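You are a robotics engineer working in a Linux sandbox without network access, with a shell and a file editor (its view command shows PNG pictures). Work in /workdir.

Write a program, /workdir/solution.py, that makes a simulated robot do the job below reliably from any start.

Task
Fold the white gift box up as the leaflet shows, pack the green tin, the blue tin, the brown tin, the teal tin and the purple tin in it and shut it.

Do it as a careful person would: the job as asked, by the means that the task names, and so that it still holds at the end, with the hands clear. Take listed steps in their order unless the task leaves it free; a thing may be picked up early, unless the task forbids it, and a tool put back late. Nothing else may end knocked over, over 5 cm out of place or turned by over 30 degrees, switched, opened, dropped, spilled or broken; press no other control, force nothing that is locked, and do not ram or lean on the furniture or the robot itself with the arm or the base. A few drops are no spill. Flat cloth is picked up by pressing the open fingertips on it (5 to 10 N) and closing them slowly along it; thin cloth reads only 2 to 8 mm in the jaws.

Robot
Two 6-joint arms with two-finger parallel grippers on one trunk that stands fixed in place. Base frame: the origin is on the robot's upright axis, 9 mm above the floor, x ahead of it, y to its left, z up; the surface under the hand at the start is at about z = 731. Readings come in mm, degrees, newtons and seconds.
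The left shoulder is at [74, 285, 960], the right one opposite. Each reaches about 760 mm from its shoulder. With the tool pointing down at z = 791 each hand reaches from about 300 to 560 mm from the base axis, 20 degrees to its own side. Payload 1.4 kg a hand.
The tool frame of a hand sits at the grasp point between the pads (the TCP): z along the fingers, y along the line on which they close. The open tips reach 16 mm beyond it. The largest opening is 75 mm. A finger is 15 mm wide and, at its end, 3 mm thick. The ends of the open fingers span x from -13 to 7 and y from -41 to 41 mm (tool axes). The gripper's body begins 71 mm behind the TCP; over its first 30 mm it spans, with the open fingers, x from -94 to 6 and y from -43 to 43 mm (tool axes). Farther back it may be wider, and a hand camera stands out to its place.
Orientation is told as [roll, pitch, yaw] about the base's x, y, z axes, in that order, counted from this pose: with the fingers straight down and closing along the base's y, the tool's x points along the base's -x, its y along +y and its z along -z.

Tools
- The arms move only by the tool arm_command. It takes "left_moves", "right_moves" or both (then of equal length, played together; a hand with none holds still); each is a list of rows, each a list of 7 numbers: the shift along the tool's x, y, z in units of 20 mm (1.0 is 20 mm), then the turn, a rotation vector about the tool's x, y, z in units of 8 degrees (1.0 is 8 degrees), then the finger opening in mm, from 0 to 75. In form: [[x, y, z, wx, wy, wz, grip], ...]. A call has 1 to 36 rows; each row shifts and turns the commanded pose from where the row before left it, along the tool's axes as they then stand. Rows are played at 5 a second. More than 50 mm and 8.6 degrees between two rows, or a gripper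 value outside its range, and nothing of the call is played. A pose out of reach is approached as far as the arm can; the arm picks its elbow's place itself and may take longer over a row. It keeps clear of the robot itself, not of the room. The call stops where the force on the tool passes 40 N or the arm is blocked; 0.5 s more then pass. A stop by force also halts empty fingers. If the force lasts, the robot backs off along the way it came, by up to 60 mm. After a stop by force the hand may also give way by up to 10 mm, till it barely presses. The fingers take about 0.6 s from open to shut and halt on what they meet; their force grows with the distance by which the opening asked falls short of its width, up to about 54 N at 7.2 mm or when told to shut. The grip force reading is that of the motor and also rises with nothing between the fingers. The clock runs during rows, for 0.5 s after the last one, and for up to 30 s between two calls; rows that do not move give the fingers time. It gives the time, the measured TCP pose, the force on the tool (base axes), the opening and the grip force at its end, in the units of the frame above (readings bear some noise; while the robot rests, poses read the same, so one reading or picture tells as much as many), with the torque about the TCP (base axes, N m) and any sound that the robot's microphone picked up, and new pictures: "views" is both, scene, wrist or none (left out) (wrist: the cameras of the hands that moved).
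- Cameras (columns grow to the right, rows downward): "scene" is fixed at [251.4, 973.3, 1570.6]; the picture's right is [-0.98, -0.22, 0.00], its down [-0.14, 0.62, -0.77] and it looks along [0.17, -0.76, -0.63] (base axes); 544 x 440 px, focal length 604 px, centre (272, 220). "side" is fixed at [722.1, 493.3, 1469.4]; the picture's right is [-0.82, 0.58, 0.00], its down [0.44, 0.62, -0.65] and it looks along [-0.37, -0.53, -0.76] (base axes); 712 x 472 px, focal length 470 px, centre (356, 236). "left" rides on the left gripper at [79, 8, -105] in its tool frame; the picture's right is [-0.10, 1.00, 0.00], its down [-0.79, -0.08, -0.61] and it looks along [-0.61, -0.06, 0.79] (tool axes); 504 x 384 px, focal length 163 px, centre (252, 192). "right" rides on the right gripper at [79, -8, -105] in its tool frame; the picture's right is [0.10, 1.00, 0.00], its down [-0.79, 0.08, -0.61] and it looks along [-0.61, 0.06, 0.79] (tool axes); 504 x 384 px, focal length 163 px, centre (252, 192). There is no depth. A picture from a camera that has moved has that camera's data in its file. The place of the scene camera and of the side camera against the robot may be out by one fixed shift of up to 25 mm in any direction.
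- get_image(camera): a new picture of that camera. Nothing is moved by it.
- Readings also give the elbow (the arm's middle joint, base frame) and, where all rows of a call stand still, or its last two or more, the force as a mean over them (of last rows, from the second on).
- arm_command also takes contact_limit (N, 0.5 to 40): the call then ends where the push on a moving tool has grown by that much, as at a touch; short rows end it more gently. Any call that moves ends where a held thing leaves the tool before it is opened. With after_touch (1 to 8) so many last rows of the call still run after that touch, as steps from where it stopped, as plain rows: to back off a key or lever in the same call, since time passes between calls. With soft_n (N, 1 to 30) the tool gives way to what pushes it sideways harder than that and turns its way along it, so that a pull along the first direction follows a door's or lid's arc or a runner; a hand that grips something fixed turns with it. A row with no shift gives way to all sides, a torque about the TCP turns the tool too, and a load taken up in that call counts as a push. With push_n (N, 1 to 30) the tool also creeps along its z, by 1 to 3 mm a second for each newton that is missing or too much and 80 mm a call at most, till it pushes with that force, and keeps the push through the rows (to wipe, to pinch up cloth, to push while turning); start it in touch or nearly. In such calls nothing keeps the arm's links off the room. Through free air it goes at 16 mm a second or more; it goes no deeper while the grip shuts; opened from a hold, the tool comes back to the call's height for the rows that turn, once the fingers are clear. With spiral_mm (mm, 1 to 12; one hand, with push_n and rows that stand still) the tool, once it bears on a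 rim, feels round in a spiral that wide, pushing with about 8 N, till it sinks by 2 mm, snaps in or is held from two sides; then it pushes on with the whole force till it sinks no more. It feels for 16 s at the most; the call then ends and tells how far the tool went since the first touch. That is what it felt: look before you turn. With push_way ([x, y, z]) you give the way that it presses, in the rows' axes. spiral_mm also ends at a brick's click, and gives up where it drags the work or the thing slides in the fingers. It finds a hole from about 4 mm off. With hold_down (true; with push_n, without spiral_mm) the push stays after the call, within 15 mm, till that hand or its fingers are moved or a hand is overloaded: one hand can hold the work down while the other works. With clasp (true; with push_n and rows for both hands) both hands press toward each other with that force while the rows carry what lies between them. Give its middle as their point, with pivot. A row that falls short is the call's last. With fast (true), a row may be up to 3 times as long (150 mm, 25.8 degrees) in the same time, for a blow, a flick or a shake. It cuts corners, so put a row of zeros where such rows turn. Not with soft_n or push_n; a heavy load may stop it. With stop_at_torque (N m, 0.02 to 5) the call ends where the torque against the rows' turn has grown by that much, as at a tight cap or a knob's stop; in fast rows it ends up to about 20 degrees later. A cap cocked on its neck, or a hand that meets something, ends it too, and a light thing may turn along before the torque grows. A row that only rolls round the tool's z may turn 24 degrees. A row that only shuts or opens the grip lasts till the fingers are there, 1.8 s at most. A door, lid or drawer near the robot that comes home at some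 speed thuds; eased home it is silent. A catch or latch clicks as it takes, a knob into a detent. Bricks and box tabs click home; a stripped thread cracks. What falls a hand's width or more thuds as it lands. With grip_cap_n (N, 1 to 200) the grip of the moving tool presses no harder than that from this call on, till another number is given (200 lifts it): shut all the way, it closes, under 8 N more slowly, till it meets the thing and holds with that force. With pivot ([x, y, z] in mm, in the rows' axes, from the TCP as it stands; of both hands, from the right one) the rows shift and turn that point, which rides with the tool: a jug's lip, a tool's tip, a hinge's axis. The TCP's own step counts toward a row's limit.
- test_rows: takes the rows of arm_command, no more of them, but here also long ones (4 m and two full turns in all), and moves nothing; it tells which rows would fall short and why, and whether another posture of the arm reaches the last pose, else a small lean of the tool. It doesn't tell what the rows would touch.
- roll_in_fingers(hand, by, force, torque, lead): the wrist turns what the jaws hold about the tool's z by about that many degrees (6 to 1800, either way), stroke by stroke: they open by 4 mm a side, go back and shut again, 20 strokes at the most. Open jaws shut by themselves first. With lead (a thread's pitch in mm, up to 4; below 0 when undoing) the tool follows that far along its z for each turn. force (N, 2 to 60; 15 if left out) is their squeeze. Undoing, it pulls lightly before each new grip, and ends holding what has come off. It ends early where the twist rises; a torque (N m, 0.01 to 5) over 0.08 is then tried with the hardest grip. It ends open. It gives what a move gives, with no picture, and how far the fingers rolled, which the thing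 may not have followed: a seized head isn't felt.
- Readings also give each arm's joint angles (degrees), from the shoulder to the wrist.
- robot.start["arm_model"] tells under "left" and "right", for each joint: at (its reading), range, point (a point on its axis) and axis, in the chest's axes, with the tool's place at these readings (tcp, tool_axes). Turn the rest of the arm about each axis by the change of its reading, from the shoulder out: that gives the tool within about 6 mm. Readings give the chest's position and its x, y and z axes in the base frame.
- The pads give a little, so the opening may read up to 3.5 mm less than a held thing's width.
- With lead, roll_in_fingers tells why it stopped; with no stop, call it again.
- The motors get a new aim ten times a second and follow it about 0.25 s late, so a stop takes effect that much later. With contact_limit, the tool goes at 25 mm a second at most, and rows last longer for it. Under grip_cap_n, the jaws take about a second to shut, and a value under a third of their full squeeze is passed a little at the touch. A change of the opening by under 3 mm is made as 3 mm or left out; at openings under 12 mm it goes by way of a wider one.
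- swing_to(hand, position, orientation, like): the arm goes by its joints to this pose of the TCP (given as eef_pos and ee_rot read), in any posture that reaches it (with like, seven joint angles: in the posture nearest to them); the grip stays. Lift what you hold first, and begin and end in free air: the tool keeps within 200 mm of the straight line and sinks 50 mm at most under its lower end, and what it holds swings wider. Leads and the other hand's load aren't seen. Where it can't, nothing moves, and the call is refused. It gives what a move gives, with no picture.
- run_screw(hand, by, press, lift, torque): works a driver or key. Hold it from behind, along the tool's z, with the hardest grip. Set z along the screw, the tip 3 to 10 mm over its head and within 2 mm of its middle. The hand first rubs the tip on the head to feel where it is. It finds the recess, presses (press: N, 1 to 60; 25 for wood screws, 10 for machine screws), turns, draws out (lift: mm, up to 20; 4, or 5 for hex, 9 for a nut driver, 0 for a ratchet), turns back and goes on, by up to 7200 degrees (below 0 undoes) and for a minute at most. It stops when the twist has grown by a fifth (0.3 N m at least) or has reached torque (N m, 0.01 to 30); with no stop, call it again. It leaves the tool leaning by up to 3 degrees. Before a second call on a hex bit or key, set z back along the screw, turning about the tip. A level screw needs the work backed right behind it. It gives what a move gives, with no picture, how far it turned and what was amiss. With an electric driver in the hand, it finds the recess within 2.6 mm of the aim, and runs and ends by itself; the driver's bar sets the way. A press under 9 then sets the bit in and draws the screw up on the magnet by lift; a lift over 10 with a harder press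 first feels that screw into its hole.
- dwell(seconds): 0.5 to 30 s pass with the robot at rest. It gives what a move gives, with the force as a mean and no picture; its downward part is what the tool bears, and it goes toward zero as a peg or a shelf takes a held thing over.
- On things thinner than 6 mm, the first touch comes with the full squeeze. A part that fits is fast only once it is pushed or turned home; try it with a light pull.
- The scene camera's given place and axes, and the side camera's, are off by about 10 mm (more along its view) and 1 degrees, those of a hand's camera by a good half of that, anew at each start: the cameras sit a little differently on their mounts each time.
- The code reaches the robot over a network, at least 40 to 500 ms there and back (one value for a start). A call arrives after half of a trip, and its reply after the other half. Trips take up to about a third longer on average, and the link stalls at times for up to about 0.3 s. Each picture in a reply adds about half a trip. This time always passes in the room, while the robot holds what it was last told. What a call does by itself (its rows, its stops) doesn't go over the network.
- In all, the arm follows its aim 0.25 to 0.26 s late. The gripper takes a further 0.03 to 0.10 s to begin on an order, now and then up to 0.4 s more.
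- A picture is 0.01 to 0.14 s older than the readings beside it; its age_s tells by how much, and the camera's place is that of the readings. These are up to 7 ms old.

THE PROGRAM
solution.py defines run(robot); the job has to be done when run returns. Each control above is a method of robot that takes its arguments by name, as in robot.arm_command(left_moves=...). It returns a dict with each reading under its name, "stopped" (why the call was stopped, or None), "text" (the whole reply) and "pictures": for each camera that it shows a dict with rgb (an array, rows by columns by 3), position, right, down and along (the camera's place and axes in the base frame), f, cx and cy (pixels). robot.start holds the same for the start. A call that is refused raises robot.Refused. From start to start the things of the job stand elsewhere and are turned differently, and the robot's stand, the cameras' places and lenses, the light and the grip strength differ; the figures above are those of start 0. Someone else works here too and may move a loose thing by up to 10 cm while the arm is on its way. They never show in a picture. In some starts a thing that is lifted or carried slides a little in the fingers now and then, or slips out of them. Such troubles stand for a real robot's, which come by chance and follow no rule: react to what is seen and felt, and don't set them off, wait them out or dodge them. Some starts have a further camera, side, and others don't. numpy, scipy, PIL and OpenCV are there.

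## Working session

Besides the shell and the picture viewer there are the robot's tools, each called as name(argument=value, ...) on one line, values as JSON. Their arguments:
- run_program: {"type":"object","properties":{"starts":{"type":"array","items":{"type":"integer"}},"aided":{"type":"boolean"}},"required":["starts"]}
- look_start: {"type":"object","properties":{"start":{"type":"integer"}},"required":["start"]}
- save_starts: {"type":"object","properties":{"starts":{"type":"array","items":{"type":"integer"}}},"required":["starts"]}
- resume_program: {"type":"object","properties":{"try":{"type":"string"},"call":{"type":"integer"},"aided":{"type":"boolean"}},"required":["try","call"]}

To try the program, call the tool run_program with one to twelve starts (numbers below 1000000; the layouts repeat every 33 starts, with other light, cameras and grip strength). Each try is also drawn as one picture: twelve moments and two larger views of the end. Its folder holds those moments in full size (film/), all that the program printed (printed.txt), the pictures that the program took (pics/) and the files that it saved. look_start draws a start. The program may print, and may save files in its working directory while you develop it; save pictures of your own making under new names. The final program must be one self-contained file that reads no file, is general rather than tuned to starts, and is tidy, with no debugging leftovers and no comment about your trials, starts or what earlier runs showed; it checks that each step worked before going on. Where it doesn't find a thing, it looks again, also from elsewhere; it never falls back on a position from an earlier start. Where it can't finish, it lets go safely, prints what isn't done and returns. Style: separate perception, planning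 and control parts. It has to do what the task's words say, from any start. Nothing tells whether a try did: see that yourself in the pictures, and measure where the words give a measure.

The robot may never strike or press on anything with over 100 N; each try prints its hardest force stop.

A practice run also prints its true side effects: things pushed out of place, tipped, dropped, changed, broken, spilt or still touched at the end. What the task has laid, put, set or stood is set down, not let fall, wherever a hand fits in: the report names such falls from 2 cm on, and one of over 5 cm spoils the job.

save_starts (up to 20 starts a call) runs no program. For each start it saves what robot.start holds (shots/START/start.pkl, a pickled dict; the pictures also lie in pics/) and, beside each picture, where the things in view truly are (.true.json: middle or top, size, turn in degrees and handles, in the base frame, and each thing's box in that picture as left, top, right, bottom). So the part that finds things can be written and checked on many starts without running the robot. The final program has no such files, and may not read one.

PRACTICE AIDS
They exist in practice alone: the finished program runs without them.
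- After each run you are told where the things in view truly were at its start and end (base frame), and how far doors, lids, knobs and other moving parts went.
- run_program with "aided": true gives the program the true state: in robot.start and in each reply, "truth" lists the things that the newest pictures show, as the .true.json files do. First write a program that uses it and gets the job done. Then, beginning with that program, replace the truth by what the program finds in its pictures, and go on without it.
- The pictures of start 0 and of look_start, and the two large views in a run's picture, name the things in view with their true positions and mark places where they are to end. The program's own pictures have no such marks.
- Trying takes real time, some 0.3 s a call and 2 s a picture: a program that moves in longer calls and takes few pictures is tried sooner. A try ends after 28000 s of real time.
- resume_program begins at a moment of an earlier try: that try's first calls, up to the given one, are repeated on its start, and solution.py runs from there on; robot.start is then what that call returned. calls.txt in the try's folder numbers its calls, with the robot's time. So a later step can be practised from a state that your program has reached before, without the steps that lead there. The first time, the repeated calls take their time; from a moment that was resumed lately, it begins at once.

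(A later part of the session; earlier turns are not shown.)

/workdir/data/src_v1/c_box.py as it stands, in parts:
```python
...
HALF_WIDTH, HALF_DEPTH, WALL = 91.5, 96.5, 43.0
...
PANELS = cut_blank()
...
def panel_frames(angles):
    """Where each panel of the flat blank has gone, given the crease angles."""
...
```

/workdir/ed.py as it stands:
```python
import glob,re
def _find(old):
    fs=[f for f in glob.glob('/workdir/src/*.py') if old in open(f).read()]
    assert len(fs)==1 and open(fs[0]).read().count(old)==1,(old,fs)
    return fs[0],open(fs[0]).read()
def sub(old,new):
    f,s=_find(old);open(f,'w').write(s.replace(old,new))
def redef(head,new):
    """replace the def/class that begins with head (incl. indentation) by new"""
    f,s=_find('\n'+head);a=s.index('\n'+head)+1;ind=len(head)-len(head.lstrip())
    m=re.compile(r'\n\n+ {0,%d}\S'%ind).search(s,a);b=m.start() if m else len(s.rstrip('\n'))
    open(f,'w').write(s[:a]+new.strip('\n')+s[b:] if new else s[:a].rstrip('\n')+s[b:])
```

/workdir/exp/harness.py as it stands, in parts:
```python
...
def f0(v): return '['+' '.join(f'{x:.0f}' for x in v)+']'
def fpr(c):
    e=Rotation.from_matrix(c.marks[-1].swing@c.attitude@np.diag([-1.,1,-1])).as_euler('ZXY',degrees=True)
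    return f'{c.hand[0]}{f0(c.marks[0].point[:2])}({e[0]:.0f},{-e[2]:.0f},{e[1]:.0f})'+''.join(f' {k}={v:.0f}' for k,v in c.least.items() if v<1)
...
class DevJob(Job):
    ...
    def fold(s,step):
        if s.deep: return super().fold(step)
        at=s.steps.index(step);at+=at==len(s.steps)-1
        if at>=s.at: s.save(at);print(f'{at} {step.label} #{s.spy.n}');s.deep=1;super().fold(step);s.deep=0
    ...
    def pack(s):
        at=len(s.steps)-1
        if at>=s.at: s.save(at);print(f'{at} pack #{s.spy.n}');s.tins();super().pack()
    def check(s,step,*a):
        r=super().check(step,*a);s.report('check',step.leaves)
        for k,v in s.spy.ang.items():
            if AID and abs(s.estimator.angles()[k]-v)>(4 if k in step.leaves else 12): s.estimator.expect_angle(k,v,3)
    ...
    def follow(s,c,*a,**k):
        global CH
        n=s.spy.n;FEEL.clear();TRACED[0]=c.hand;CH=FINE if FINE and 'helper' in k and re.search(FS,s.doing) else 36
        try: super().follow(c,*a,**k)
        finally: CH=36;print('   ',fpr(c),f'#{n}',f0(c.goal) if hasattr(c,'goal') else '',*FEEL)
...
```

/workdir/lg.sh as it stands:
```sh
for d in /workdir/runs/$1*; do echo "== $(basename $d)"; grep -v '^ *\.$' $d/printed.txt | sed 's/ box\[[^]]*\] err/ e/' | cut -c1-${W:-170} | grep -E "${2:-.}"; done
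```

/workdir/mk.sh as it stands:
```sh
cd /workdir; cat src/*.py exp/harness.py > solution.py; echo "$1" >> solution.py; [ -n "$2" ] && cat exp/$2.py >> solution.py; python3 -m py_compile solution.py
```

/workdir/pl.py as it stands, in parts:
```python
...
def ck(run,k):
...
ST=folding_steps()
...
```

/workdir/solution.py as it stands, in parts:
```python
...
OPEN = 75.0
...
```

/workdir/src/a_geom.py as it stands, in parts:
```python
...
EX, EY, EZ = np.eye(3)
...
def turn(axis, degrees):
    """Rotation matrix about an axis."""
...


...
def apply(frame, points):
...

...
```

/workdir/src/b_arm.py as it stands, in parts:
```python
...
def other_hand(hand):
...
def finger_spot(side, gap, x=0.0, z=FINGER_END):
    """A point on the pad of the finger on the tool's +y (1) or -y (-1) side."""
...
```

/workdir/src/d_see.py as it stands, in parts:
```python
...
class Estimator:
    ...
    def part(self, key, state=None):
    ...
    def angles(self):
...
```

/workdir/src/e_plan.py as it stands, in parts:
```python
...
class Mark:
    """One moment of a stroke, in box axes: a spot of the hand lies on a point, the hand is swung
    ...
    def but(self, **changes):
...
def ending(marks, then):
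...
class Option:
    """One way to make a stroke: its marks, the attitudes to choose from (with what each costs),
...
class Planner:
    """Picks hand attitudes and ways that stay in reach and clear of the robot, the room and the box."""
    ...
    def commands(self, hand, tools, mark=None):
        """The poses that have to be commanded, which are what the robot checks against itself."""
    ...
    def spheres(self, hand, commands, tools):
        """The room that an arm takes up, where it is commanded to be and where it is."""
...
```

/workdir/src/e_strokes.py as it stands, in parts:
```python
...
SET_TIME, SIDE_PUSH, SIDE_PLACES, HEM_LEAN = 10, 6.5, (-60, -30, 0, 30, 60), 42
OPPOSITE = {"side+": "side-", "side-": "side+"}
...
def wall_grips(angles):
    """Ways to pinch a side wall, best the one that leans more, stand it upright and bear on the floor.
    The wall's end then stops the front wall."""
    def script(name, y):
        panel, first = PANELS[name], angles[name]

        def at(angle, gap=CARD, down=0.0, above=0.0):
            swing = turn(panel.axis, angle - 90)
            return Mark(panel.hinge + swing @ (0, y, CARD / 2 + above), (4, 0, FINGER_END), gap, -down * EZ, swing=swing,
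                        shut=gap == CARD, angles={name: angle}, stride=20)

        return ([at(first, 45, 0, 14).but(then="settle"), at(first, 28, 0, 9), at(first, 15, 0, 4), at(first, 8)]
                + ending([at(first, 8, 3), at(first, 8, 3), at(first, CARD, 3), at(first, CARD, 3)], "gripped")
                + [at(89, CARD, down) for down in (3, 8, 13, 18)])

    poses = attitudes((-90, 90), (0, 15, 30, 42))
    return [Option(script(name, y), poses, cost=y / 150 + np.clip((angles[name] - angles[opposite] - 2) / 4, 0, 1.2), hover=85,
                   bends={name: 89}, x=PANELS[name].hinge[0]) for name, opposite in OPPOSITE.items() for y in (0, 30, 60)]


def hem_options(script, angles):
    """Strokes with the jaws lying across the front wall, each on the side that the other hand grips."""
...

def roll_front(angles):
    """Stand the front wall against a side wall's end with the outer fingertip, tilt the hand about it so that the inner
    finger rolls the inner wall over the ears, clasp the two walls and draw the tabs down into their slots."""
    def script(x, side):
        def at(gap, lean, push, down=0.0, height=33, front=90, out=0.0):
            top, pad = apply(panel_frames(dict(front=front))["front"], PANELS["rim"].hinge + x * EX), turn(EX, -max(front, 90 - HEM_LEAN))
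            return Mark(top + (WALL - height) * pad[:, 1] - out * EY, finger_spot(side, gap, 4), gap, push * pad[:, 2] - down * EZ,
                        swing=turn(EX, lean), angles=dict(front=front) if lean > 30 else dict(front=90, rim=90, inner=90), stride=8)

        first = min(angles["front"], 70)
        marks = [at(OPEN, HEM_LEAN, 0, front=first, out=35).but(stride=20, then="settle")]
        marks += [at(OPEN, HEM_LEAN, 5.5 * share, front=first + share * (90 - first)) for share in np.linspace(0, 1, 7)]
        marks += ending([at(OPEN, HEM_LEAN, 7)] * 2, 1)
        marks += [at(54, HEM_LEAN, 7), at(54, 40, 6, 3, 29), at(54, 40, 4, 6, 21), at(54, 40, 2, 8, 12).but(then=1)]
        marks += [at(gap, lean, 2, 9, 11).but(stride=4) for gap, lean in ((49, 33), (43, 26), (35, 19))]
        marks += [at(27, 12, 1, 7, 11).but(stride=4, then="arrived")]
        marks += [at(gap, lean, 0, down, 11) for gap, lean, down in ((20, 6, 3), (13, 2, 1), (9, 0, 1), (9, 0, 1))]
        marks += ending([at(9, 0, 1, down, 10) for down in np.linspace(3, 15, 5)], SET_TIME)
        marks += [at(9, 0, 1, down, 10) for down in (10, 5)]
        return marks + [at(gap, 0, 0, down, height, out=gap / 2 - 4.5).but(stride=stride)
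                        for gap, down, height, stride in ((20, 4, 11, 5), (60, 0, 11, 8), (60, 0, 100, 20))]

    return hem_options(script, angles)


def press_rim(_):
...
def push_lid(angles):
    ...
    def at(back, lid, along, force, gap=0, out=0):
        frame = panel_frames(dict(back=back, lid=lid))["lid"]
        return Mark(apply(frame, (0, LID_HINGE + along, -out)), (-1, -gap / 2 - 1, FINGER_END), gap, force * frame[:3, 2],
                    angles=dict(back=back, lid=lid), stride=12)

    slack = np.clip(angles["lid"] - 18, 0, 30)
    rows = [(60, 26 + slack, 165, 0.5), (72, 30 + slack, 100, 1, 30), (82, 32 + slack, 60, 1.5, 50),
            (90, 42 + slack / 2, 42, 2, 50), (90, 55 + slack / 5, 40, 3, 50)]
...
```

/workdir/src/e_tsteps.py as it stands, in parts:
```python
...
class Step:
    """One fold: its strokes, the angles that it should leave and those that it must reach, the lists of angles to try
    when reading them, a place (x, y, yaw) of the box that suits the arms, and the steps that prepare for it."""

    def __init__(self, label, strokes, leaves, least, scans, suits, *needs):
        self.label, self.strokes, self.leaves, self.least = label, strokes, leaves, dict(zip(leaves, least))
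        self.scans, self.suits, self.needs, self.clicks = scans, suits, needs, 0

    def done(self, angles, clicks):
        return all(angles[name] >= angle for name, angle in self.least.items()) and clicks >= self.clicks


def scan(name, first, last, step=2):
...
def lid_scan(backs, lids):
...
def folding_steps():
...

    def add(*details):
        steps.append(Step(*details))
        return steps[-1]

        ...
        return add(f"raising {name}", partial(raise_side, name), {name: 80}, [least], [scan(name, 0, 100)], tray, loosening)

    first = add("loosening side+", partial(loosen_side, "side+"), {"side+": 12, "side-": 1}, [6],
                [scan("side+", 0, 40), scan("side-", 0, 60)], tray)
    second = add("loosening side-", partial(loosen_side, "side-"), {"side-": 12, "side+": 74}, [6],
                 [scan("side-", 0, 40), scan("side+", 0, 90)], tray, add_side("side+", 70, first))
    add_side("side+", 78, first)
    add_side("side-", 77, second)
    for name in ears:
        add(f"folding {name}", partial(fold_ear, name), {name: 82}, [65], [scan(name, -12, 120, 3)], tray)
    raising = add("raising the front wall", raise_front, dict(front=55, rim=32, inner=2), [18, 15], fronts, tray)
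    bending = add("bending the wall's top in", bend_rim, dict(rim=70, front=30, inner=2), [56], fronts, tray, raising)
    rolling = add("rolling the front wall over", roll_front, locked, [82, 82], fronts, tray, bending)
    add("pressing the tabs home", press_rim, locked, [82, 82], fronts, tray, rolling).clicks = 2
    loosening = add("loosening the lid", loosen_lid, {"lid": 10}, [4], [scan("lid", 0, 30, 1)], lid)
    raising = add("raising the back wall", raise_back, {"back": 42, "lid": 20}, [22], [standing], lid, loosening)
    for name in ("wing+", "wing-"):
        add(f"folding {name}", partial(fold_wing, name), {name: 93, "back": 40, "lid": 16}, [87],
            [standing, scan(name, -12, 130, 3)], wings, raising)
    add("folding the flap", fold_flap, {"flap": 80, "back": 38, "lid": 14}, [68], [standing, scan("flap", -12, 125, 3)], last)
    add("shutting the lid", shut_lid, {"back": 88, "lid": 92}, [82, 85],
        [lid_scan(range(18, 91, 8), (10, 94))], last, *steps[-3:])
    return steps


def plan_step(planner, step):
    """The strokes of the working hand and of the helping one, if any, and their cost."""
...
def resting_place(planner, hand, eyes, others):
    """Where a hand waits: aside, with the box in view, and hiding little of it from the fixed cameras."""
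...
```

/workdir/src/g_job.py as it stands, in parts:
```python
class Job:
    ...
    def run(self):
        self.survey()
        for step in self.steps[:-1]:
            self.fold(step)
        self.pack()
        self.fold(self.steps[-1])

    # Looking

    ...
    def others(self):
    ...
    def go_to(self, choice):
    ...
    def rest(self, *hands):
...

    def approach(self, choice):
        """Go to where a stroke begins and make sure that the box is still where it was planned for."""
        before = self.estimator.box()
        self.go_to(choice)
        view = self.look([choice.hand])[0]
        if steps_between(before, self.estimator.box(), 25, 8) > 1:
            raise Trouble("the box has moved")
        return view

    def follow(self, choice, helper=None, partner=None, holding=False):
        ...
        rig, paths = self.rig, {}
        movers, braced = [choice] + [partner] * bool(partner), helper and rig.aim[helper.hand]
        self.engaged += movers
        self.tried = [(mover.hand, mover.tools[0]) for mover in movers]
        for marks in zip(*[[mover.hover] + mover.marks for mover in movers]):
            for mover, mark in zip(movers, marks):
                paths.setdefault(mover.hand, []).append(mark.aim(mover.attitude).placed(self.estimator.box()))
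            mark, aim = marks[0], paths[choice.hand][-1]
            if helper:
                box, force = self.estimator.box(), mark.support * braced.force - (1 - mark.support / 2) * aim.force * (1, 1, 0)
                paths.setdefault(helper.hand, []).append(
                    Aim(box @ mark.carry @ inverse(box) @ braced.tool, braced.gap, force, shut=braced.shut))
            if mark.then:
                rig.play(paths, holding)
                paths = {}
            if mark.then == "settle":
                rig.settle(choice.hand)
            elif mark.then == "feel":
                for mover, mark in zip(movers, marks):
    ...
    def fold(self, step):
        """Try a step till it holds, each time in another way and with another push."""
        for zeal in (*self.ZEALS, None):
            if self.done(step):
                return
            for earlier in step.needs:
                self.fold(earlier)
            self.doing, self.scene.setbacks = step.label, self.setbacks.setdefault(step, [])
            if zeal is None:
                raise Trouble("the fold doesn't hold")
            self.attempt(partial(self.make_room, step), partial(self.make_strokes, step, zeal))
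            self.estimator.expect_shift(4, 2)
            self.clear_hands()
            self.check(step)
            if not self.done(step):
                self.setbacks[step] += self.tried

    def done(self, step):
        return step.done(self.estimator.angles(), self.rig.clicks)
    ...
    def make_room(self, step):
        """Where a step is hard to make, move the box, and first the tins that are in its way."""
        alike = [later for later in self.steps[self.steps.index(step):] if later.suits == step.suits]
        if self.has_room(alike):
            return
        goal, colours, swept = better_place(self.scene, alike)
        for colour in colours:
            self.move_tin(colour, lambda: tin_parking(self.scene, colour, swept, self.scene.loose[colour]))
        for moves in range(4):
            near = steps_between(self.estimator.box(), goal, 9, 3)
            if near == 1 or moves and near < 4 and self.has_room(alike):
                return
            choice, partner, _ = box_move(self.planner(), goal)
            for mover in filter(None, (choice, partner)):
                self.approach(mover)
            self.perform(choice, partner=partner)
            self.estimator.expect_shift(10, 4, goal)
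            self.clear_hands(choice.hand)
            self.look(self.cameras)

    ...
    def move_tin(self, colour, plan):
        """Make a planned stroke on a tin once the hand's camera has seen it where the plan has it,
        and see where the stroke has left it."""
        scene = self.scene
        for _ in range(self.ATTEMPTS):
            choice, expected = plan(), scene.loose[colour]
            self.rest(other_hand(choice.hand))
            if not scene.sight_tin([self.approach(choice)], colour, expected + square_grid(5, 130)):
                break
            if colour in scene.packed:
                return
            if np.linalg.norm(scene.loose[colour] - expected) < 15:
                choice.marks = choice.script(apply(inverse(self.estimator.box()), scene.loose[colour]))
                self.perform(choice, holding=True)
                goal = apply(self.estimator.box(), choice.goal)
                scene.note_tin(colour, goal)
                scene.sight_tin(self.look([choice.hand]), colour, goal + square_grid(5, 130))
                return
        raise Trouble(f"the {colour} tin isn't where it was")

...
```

```bash
cd /workdir && cat > /tmp/e1.py <<'EOF'
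exec(open('/workdir/ed.py').read())
sub('''    def approach(self, choice):
''','''    def make_way(self, choice):
        """Have the other hand wait clear of a stroke."""
        planner, idle = self.planner(), other_hand(choice.hand)
        taken = np.vstack([self.others()[idle], *planner.spheres(choice.hand, planner.commands(choice.hand, choice.tools), choice.tools)])
        self.go_to(resting_place(planner, idle, self.eyes, {idle: taken}))

    def approach(self, choice):
''')
sub('''        if helper:
            self.approach(helper)
''','''        self.make_way(helper or choice)
        if helper:
            self.approach(helper)
''')
sub('''            for mover in filter(None, (choice, partner)):
''','''            self.make_way(choice)
            for mover in filter(None, (choice, partner)):
''')
sub('''            self.rest(other_hand(choice.hand))
            if not scene.sight_tin''','''            self.make_way(choice)
            if not scene.sight_tin''')
sub('''            if self.done(step):
                return
            for earlier in step.needs:
                self.fold(earlier)
''','''            for earlier in () if self.done(step) else step.needs:
                self.fold(earlier)
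            if self.done(step):
                return
''')
sub('''                self.setbacks[step] += self.tried
''','''                self.setbacks[step] += self.tried
                step.strokes, step.otherwise = step.otherwise, step.strokes
''')
sub('''self.needs, self.clicks = scans, suits, needs, 0''','''self.needs, self.clicks, self.otherwise = scans, suits, needs, clicks, otherwise or strokes''')
sub('''scans, suits, *needs):''','''scans, suits, *needs, clicks=0, otherwise=None):''')
sub('''that suits the arms, and the steps that prepare for it."""''','''that suits the arms, the steps that prepare for it,
    the clicks that must have been heard, and other strokes to take turns with after a failure."""''')
sub('''    def add(*details):
        steps.append(Step(*details))''','''    def add(*details, **more):
        steps.append(Step(*details, **more))''')
sub('''fronts, tray, rolling).clicks = 2''','''fronts, tray, rolling, clicks=2, otherwise=roll_front)''')
redef('def roll_front','''def roll_front(angles):
    """Stand the front wall against a side wall's end with the outer fingertip, and roll the inner wall over the ears
    with the other one. Then clasp the two walls with the inner fingertip leading, which brings the tabs over their slots."""
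    def script(x, side):
        def at(gap, lean, push, down=0.0, height=33, front=90, out=0.0):
            top = apply(panel_frames(dict(front=front))["front"], PANELS["rim"].hinge + x * EX)
            pad = turn(EX, -max(front, 90 - HEM_LEAN))
            return Mark(top + (WALL - height) * pad[:, 1] - out * EY, finger_spot(side, gap, 4), gap, push * pad[:, 2] - down * EZ,
                        swing=turn(EX, lean), angles=dict(front=front) if lean > 30 else dict(front=90, rim=90, inner=90), stride=8)

        first = min(angles["front"], 70)
        rolling = [at(OPEN, HEM_LEAN, 0, front=first, out=35).but(stride=20, then="settle")]
        rolling += [at(OPEN, HEM_LEAN, 5.5 * share, front=first + share * (90 - first)) for share in np.linspace(0, 1, 7)]
        rolling += ending([at(OPEN, HEM_LEAN, 7)] * 2, 1)
        rolling += [at(54, HEM_LEAN, 7), at(54, 40, 6, 3, 29), at(54, 40, 4, 6, 21), at(54, 40, 2, 8, 12).but(then=1)]
        rolling += [at(gap, lean, 2, 9, 11).but(stride=4) for gap, lean in ((49, 33), (43, 26), (35, 19))]
        rolling += [at(27, 12, 1, 7, 11).but(stride=4, then="arrived"), at(24, 4, 0, 3, 11)]
        marks = rolling if angles["front"] < 82 else [at(50, -10, 0, 0, 55, out=12).but(then="settle"), at(50, -10, 0, 0, 11, out=20)]
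        marks += [at(gap, -10, 0, 1, 11, out=6).but(stride=4) for gap in (22, 18, 14, 9, 9)]
        marks += ending([at(9, -10, 0, down, 10, out=6) for down in np.linspace(3, 15, 5)], SET_TIME)
        marks += [at(9, -10, 0, down, 10, out=6) for down in (10, 5)]
        return marks + [at(24, -6, 0, 3, 11, out=7).but(stride=4), at(60, 0, 0, 0, 11, out=25), at(60, 0, 0, 0, 100, out=25).but(stride=20)]

    return hem_options(script, angles)
''')
sub('''    return [Option(script(name, y), poses, cost=y / 150 + np.clip((angles[name] - angles[opposite] - 2) / 4, 0, 1.2), hover=85,
                   bends={name: 89}, x=PANELS[name].hinge[0]) for name, opposite in OPPOSITE.items() for y in (0, 30, 60)]''',
'''    return [Option(script(name, y), poses, ["floor", name], np.clip((angles[name] - angles[opposite] - 2) / 4, 0, 1.2), hover=85,
                   bends={name: 89}, x=PANELS[name].hinge[0]) for name, opposite in OPPOSITE.items() for y in (0, 25, 45, 60)]''')
EOF
python3 /tmp/e1.py; sed -i "s/CH=FINE if FINE and 'helper' in k and re.search/CH=FINE if FINE and ('helper' in k or BOTH) and re.search/; s/^FS='';/BOTH=0;FS='';/" exp/harness.py; python3 pl.py 9 11 096_start{33,35,37,39,47,50,53}; ./mk.sh "RESUME=[('096_start50',19),('096_start47',11),('096_start37',11)];STEPS=2;CHECKS=2;FINE=3;FS='roll|shut';BOTH=1"
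```

```text
096_start33 [391 64 742 -5]
   9 0.9 r[-50 -202](0,10,42) | l[-94 60](-90,30,1)
   10 0.5 r[0 -122](0,32,-15) | l[0 160](40,-0,0)
   11 0.7 r[-20 -162](-0,-0,0) | l[-94 60](-90,15,1)
096_start35 [364 85 729 12]
   9 1.2 r[20 -202](0,10,42) | l[93 60](-90,15,-1)
   10 0.4 r[0 -122](-0,20,-15) | l[0 160](60,-0,0)
   11 1.4 r[50 -162](-0,10,0) | l[93 60](-90,30,-1)
096_start37 [399 28 740 14]
   9 1.1 r[20 -202](-0,20,42) | l[93 60](-90,15,-1)
   10 0.2 r[0 -122](-0,20,-15) | l[0 160](60,-0,0)
   11 0.9 r[20 -162](-0,10,0) | l[93 60](-90,30,-1)
096_start39 [417 56 734 -8]
   9 1.7 r[-50 -202](-0,20,42) | l[-94 60](-90,30,1)
   10 0.7 r[0 -122](0,32,-15) | l[0 160](20,-0,0)
   11 1.0 r[-50 -162](-0,-0,0) | l[-94 60](-90,30,1)
096_start47 [378 55 734 13]
   9 1.7 r[50 -202](0,10,42) | l[93 60](-90,30,-1)
   10 0.2 r[0 -122](-0,20,-15) | l[0 160](60,-0,0)
   11 1.2 r[-20 -162](-0,-0,0) | l[-94 60](-90,15,1)
096_start50 [408 7 736 1]
   9 0.7 r[-50 -202](0,10,42) | l[-95 60](-90,30,1)
   10 0.3 r[0 -122](-0,20,-15) | l[0 160](60,-0,0)
   11 0.8 r[-50 -162](-0,10,0) | l[-95 60](-90,30,1)
096_start53 [394 72 746 -7]
   9 0.9 r[-50 -202](-0,-0,42) | l[-94 60](-90,30,1)
   10 0.9 r[0 -122](0,32,-15) | l[0 160](20,-0,0)
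   11 1.0 r[-20 -162](-0,-0,0) | l[-94 60](-90,30,1)
```

resume_program(try="096_start50", call=813, aided=true)

```text
start 50: the program ran to its end; ended at 1480 s after 139 calls; force stops 0; side effects: none; picture: runs/097_start50/film.png
truly, at the start (base frame, mm): white gift box middle [397.0, 7.0, 741.0], turned 1.0 degrees; tin middle [282.0, -220.0, 752.0], turned 53.0 degrees; white gift box inside top [397.0, 8.0, 742.0], turned 1.0 degrees; tin middle [643.0, -173.0, 752.0], turned 69.0 degrees; tin middle [533.0, -191.0, 752.0], turned 82.0 degrees; tin middle [219.0, -108.0, 752.0], turned -7.0 degrees; tin middle [543.0, -335.0, 752.0], turned 13.0 degrees; white gift box left side middle [284.0, 4.0, 741.0], turned to 0.0 degrees (shut 90.0, open 0.0); white gift box left back ear middle [281.0, 121.0, 741.0], turned to 0.0 degrees (shut 90.0, open 0.0); driftwood stick middle [379.0, -426.0, 748.0], turned -96.0 degrees; driftwood stick middle [315.0, -442.0, 748.0], turned -100.0 degrees; driftwood stick middle [258.0, -418.0, 748.0], turned -101.0 degrees; white gift box left front ear middle [287.0, -116.0, 741.0], turned to 0.0 degrees (shut 90.0, open 0.0); white gift box inner wall middle [401.0, -161.0, 741.0], turned to 0.0 degrees (shut 90.0, open 0.0); white gift box back wall middle [394.0, 125.0, 741.0], turned to -0.0 degrees (shut 90.0, open 0.0); white gift box wall top middle [401.0, -136.0, 741.0], turned to 0.0 degrees (shut 90.0, open 0.0)
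truly, at the end (base frame, mm): white gift box middle [411.0, -77.0, 741.0], turned -2.0 degrees; tin middle [410.0, -64.0, 755.0], turned 53.0 degrees; white gift box inside top [411.0, -75.0, 742.0], turned -2.0 degrees; tin middle [452.0, -32.0, 755.0], turned 52.0 degrees; tin middle [355.0, -33.0, 755.0], turned 84.0 degrees; tin middle [362.0, -113.0, 755.0], turned -10.0 degrees; tin middle [451.0, -115.0, 755.0], turned 9.0 degrees; driftwood stick middle [315.0, -442.0, 748.0], turned -100.0 degrees; driftwood stick middle [258.0, -418.0, 748.0], turned -101.0 degrees; driftwood stick middle [379.0, -426.0, 748.0], turned -96.0 degrees; drag knob middle [379.0, 570.0, 749.0], turned -98.0 degrees; new spool middle [478.0, 555.0, 759.0], turned 172.0 degrees; driftwood stick middle [433.0, -469.0, 748.0], turned -104.0 degrees; white gift box wall top middle [407.0, -170.0, 784.0], turned to 83.4 degrees (shut 90.0, open 0.0); driftwood stick middle [495.0, -458.0, 748.0], turned -97.0 degrees; white gift box front wall middle [407.0, -173.0, 762.0], turned to 89.4 degrees (shut 90.0, open 0.0)
truly, parts that move: white gift box left side turns from 90 (shut) to 0 (open) degrees: 0 at the start, -0.1 to 136.5 on the way, 88.6 at the end; white gift box left back ear turns from 90 (shut) to 0 (open) degrees: 0 at the start, -4.4 to 136.6 on the way, 80.7 at the end; white gift box left front ear turns from 90 (shut) to 0 (open) degrees: 0 at the start, -4.4 to 143.3 on the way, 89.6 at the end; white gift box inner wall turns from 90 (shut) to 0 (open) degrees: 0 at the start, 0 to 97.4 on the way, 95.6 at the end; white gift box back wall turns from 90 (shut) to 0 (open) degrees: -0 at the start, -0.1 to 49.1 on the way, 17.9 at the end; white gift box wall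 top turns from 90 (shut) to 0 (open) degrees: 0 at the start, 0 to 121.4 on the way, 83.4 at the end; white gift box lid turns from 90 (shut) to 0 (open) degrees: 0 at the start, -1.5 to 109.2 on the way, 56.9 at the end; white gift box left lid wing turns from 90 (shut) to 0 (open) degrees: 0 at the start, 0 to 151.2 on the way, 89.1 at the end
                                                                                                                                                                                                                                                                                                                                                                                                                                                                                                                                                                                                                                                                                                                                                                                                                                                                                                                                                                                                                                                                                                                                                                                                                                                                                                                                                                                                                                                                                                                                                                                                                                                                                                                                                                                                                                                                                                                                                                                                                                                                                                                                   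                                                                                                                                                                                                                                                                                                                                                                                                                                                               .
```

```bash
cd /workdir && ./lg.sh 097 | head -60 | cut -c1-120
```

```text
== 097_start50
19 shutting the lid #813
       820 [265 128] [265 128] F[1 -3 -1] side-=89 back ear-=81 front ear-=90 inner=96 back=23 rim=83 lid=12 wing-=90 wi
       822 [234 145] [234 145] F[1 -3 -1] back=27 lid=14
       824 [202 162] [202 162] F[1 -2 -0] back=28 lid=18
       826 [171 187] [171 187] F[1 -3 -2] back ear-=83 back=36 lid=22 back ear+=83
       828 [140 205] [140 205] F[0 -2 -1] back=44
       830 [114 207] [119 201] F[1 -3 -4] back ear-=81 back=24 lid=51 back ear+=81 flap=100
       832 [86 203] [97 186] F[2 -2 -8] back=-0 lid=83 flap=115
       834 [59 217] [73 188] F[3 -0 -15] lid=91 flap=113
       836 [42 224] [57 183] F[4 2 -21] lid=96
       838 [22 223] [34 179] F[5 7 -26] back ear-=96 lid=103 back ear+=95 flap=103
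       840 [6 217] [17 174] F[7 8 -30] back ear-=128 lid=109 wing-=96 wing+=97 back ear+=127
    l[0 269](0,15,-50) #818 
shutting the lid: the right hand has no room
  check #850 e[5 1 -4 1] front ear+=79/90 front ear-=79/90 back=14/18 lid=43/54
       857 [236 139] [236 139] F[1 -0 1] back ear-=81 back=6 lid=54 wing-=90 wing+=94 back ear+=81 flap=80
       859 [204 148] [204 148] F[1 -0 1] back=12
       861 [171 155] [171 155] F[1 -0 2] back=19 lid=58
       863 [138 164] [138 164] F[1 -0 1] back=26 lid=65
       865 [105 172] [105 172] F[1 -0 1] lid=76
       867 [71 182] [71 182] F[1 0 2] back ear-=86 back=30 lid=83 back ear+=86
       869 [56 181] [62 175] F[1 -2 -2] back ear-=95 back=37 lid=79 back ear+=96
       871 [52 154] [65 138] F[1 -3 -3] back ear-=98 back ear+=97
       873 [52 124] [73 98] F[1 -2 -4] back=39
       875 [57 101] [86 65] F[0 -2 -4] lid=78
       877 [65 80] [96 40] F[0 -3 -5] back ear-=96 back ear+=96
       879 [66 70] [98 31] F[-0 -3 -5]
    l[0 246](-0,-0,-50) #855 
       884 [-78 187] [-3 186] F[1 1 -3] back ear-=81 back=26 lid=85 back ear+=82 flap=92
       886 [-75 181] [0 181] F[1 1 -3] flap=108
       888 [-71 180] [4 179] F[1 2 -5] back=24 flap=115
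       890 [-69 177] [6 177] F[1 1 -4] lid=87 flap=120
       892 [-86 157] [-11 158] F[0 0 -1] flap=110
       894 [-105 134] [-30 138] F[1 1 -1] back=27 lid=84 flap=84
       896 [-118 111] [-44 122] F[1 1 -2] flap=80
       898 [-120 103] [-46 117] F[0 0 -1]
     miss [5.5 6.1 0.5]
       900 [-113 72] [-57 93] F[1 2 -4]
     miss [ 4.3  6.1 -0.5]
       902 [-95 76] [-54 92] F[0 1 -1]
       904 [-79 81] [-48 94] F[0 1 -1] back=29
       906 [-67 84] [-43 95] F[1 1 -1]
       909 [-70 65] [-46 79] F[1 1 -2] lid=82
       911 [-71 56] [-49 70] F[1 1 -0]
     miss [10.2 -8.7 -1.7]
       913 [-100 51] [-65 60] F[0 0 -1] lid=80
       915 [-123 60] [-63 59] F[0 -0 -1]
       917 [-124 58] [-64 54] F[0 -0 0]
       919 [-123 58] [-64 54] F[0 -0 0] lid=76
       921 [-123 58] [-64 54] F[0 -0 0] back=23 lid=62
       923 [-123 58] [-64 54] F[0 -0 0] back=18 lid=57
       925 [-124 41] [-64 36] F[0 -0 -2]
       927 [-126 33] [-67 28] F[0 0 -4]
       929 [-126 33] [-67 28] F[-0 -0 -6]
       932 [-122 50] [-62 45] F[0 0 0]
       934 [-132 80] [-58 74] F[0 -0 1]
       936 [-125 103] [-51 98] F[0 0 1]
       938 [-117 126] [-42 121] F[0 0 1]
       940 [-103 147] [-29 141] F[0 0 -0]
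```

```bash
cd /workdir && cat > /tmp/e1.py <<'EOF'
exec(open('/workdir/ed.py').read())
sub('''                    angles=dict(back=back, lid=lid), stride=12)

    slack = np.clip(angles["lid"] - 18, 0, 30)
    rows = [(60, 26 + slack, 165, 0.5), (72,''','''                    swing=turn(EX, np.interp(back + lid, (45, 90), (-25, 0))), angles=dict(back=back, lid=lid), stride=12)

    slack = np.clip(angles["lid"] - 18, 0, 30)
    rows = [(42, 20 + slack, 150, 0.3), (60, 26 + slack, 150, 0.5), (72,''')
sub('''        self.pack()
        self.fold(self.steps[-1])
''','''        self.pack()
        self.check(self.steps[-1])
        self.fold(self.steps[-1])
''')
sub('''[lid_scan(range(18, 91, 8), (10, 94))]''','''[lid_scan(range(10, 91, 8), (6, 94))]''')
sub('''    for name in ears:
        add(f"folding {name}", partial(fold_ear, name), {name: 82}, [65], [scan(name, -12, 120, 3)], tray)
''','''    folding = [add(f"folding {name}", partial(fold_ear, name), {name: 82}, [65], [scan(name, -12, 120, 3)], tray) for name in ears]
''')
sub('''[scan("lid", 0, 30, 1)], lid)''','''
                    [scan("lid", 0, 30, 1), *(step.scans[0] for step in folding[2:])], lid)''')
sub('''[standing], lid, loosening)''','''[standing], lid, loosening, *folding[2:])''')
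EOF
python3 /tmp/e1.py; sed -i 's/\[4\], $/[4],/' src/e_tsteps.py; cat > /tmp/q.py <<'EOF'
exec(open('/workdir/pl.py').read())
for run in ('096_start33','096_start50'):
  for b,l in ((18,8),(23,12),(38,16),(45,55)):
    S,E,c=ck(run,19);P=Planner(S);P.angles.update(back=b,lid=l)
    try: x,h,cost=plan_step(P,ST[18]);print(b,l,round(cost,1),fpr(x),fpr(h),f0(E.part('place')))
    except Trouble as t: print(b,l,t)
EOF
python3 /tmp/q.py; ./mk.sh "RESUME=[('096_start50',19),('096_start47',11),('096_start37',11)];STEPS=2;CHECKS=2;FINE=3;FS='roll|shut'"; sed -i 's/        at=len(s.steps)-1\n//' exp/harness.py
```

```text
18 8 0.4 r[0 4](0,15,-4) l[0 283](0,15,-50) [398 19 742 4]
23 12 0.4 r[0 4](0,15,-4) l[0 272](0,15,-50) [398 19 742 4]
38 16 0.4 r[0 4](0,15,-4) l[0 238](0,15,-50) [398 19 742 4]
45 55 0.3 r[0 4](0,15,-4) l[0 124](-0,-0,-50) [398 19 742 4]
18 8 0.6 r[0 4](0,15,-4) l[0 283](0,15,-50) [403 30 735 2]
23 12 0.5 r[0 4](0,15,-4) l[0 272](0,15,-50) [403 30 735 2]
38 16 0.4 r[0 4](0,15,-4) l[0 238](0,15,-50) [403 30 735 2]
45 55 0.3 r[0 4](0,15,-4) l[0 124](-0,-0,-50) [403 30 735 2]
```

resume_program(try="096_start47", call=480, aided=true)

```text
start 47: the program ran to its end; ended at 1091 s after 107 calls; force stops 0; side effects: none; picture: runs/098_start47/film.png
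truly, at the start (base frame, mm): white gift box middle [323.0, 41.0, 737.0], turned 13.0 degrees; tin middle [549.0, -232.0, 748.0], turned 150.0 degrees; white gift box inside top [323.0, 43.0, 738.0], turned 13.0 degrees; tin middle [298.0, -249.0, 748.0], turned -148.0 degrees; tin middle [445.0, -188.0, 748.0], turned 1.0 degrees; tin middle [611.0, -139.0, 748.0], turned 53.0 degrees; tin middle [472.0, -290.0, 748.0], turned 2.0 degrees; white gift box left side middle [213.0, 16.0, 737.0], turned to 0.0 degrees (shut 90.0, open 0.0); white gift box front wall middle [349.0, -74.0, 737.0], turned to -0.0 degrees (shut 90.0, open 0.0); white gift box left front ear middle [240.0, -101.0, 737.0], turned to 0.0 degrees (shut 90.0, open 0.0); white gift box back wall middle [297.0, 157.0, 737.0], turned to -0.0 degrees (shut 90.0, open 0.0); white gift box left back ear middle [187.0, 131.0, 737.0], turned to 0.0 degrees (shut 90.0, open 0.0); white gift box wall top middle [355.0, -98.0, 737.0], turned to 0.0 degrees (shut 90.0, open 0.0); driftwood stick middle [301.0, -421.0, 744.0], turned -91.0 degrees; white gift box inner wall middle [360.0, -122.0, 737.0], turned to 0.0 degrees (shut 90.0, open 0.0); white gift box right side middle [433.0, 67.0, 737.0], turned to 0.0 degrees (shut 90.0, open 0.0)
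truly, at the end (base frame, mm): white gift box middle [386.0, 63.0, 737.0], turned 14.0 degrees; tin middle [549.0, -232.0, 748.0], turned 150.0 degrees; white gift box inside top [386.0, 64.0, 738.0], turned 14.0 degrees; tin middle [298.0, -249.0, 748.0], turned -148.0 degrees; tin middle [445.0, -188.0, 748.0], turned 1.0 degrees; tin middle [611.0, -139.0, 748.0], turned 53.0 degrees; tin middle [472.0, -290.0, 748.0], turned 2.0 degrees; driftwood stick middle [301.0, -421.0, 744.0], turned -91.0 degrees; driftwood stick middle [361.0, -434.0, 744.0], turned -90.0 degrees; white gift box lid flap middle [303.0, 392.0, 737.0], turned to 0.0 degrees (shut 90.0, open 0.0); white gift box lid middle [330.0, 287.0, 737.0], turned to -1.6 degrees (shut 90.0, open 0.0); white gift box left lid wing middle [228.0, 264.0, 738.0], turned to 1.3 degrees (shut 90.0, open 0.0); driftwood stick middle [420.0, -407.0, 744.0], turned -86.0 degrees; white gift box right lid wing middle [429.0, 315.0, 738.0], turned to 1.2 degrees (shut 90.0, open 0.0); driftwood stick middle [482.0, -440.0, 744.0], turned -94.0 degrees; white gift box left back ear middle [297.0, 141.0, 758.0], turned to 80.3 degrees (shut 90.0, open 0.0)
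truly, parts that move: white gift box left side turns from 90 (shut) to 0 (open) degrees: 0 at the start, 0 to 137.5 on the way, 89.2 at the end; white gift box front wall turns from 90 (shut) to 0 (open) degrees: -0 at the start, -0 to 90.6 on the way, 89.3 at the end; white gift box left front ear turns from 90 (shut) to 0 (open) degrees: 0 at the start, -6.4 to 139.1 on the way, 89.5 at the end; white gift box back wall turns from 90 (shut) to 0 (open) degrees: -0 at the start, -0 to 16.1 on the way, 1.3 at the end; white gift box left back ear turns from 90 (shut) to 0 (open) degrees: 0 at the start, -1.4 to 136.1 on the way, 80.3 at the end; white gift box wall top turns from 90 (shut) to 0 (open) degrees: 0 at the start, -0.1 to 118 on the way, 91 at the end; white gift box inner wall turns from 90 (shut) to 0 (open) degrees: 0 at the start, 0 to 105.8 on the way, 88.1 at the end; white gift box right side turns from 90 (shut) to 0 (open) degrees: 0 at the start, 0 to 139.9 on the way, 89.2 at the end
                                                                                                                                                                                                                                                                                                                                                                                                                                                                                                                                                                                                                                                                                                                                                                                                                                                                                                                                                                                                                                                                                                                                                                                                                                                                                                                                                                                                                                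                                                                                                                                                                                                                                                                                                                                                                                                                                                                                                                                                                                                                                                                                                                                                                                                                                                                                                                                                                                                                                                                                                                                                                  .
```

```bash
cd /workdir && ./lg.sh 098 | sed 's/front ear/fe/g;s/side/s/g;s/^ *//' | cut -c1-120
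```

```text
== 098_start47
11 rolling the front wall over #480
l[-94 60](-90,15,1) #483 
496 [-163 52] [-108 102] F[-0 1 -0] s-=88 front=24 fe-=82 back ear-=80 rim=70 inner=5 s+=82 back ear+=82 fe+=80
498 [-162 12] [-107 62] F[-0 0 -0]
500 [-163 11] [-108 61] F[-0 -0 -0]
502 [-165 11] [-110 62] F[-0 0 -1]
504 [-142 12] [-87 62] F[0 1 -1]
506 [-127 15] [-72 65] F[0 1 -0] front=30
508 [-120 25] [-65 75] F[-0 2 1] front=46 fe-=85
510 [-101 35] [-46 86] F[0 5 0] front=82 fe-=89 rim=67 s+=80 fe+=94
512 [-97 36] [-42 87] F[-0 8 -1] front=91 fe-=91 rim=63 fe+=104
515 [-94 36] [-53 73] F[-1 5 1]
517 [-96 11] [-54 45] F[-1 2 -5] front=82 fe-=89 rim=90 inner=10 s+=88 fe+=95
519 [-96 8] [-54 42] F[-1 1 -6] inner=14
!! 522 ['stopped in row 3 (right hand): the held thing left the tool; the commanded pose is now the measured one']
522 [-93 10] [-53 34] F[0 0 0] front=86 fe-=92 rim=85 inner=29 fe+=89
524 [-97 6] [-56 29] F[-1 1 -7] inner=35
526 [-95 0] [-63 11] F[-1 1 -4] front=88 fe-=90 rim=94 inner=51
528 [-94 -0] [-69 5] F[-1 -0 -2] s-=90 inner=62
miss [ 1.9 -1.8 12.9]
530 [-97 4] [-72 3] F[-0 -1 1] inner=65
!! 532 ['stopped in row 3 (right hand): the held thing left the tool; the commanded pose is now the measured one']
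532 [-97 5] [-85 4] F[0 0 0] front=91 rim=74 inner=106
534 [-101 7] [-87 5] F[0 -0 1] rim=84 inner=97
536 [-98 7] [-86 5] F[1 -2 1]
538 [-97 6] [-85 4] F[0 -1 -7]
540 [-96 6] [-85 4] F[0 -1 -13]
543 [-99 5] [-86 3] F[0 -1 -2]
545 [-106 6] [-82 3] F[-0 1 -1] inner=94
547 [-115 10] [-69 7] F[0 1 1]
549 [-123 31] [-63 30] F[-0 0 2]
551 [-122 84] [-62 83] F[-0 0 3]
553 [-122 102] [-62 101] F[-0 0 3]
r[-20 -164](-0,-0,0) #494 
check #565 e[-5 -2 -1 -0] s+=89/89 s-=89/89 fe+=81/90 fe-=80/90 front=90/89 rim=83/85 inner=98/94
12 pressing the tabs home #565
miss [-0.  -1.4  0.6]
r[-50 -92](90,-0,0) #568 
check #587 e[-6 -2 -2 -0] s+=89/89 s-=89/89 fe+=80/90 fe-=80/90 front=91/89 rim=83/91 inner=98/88
END 157s cpu 12s calls 587 views 11 every row is in reach
```

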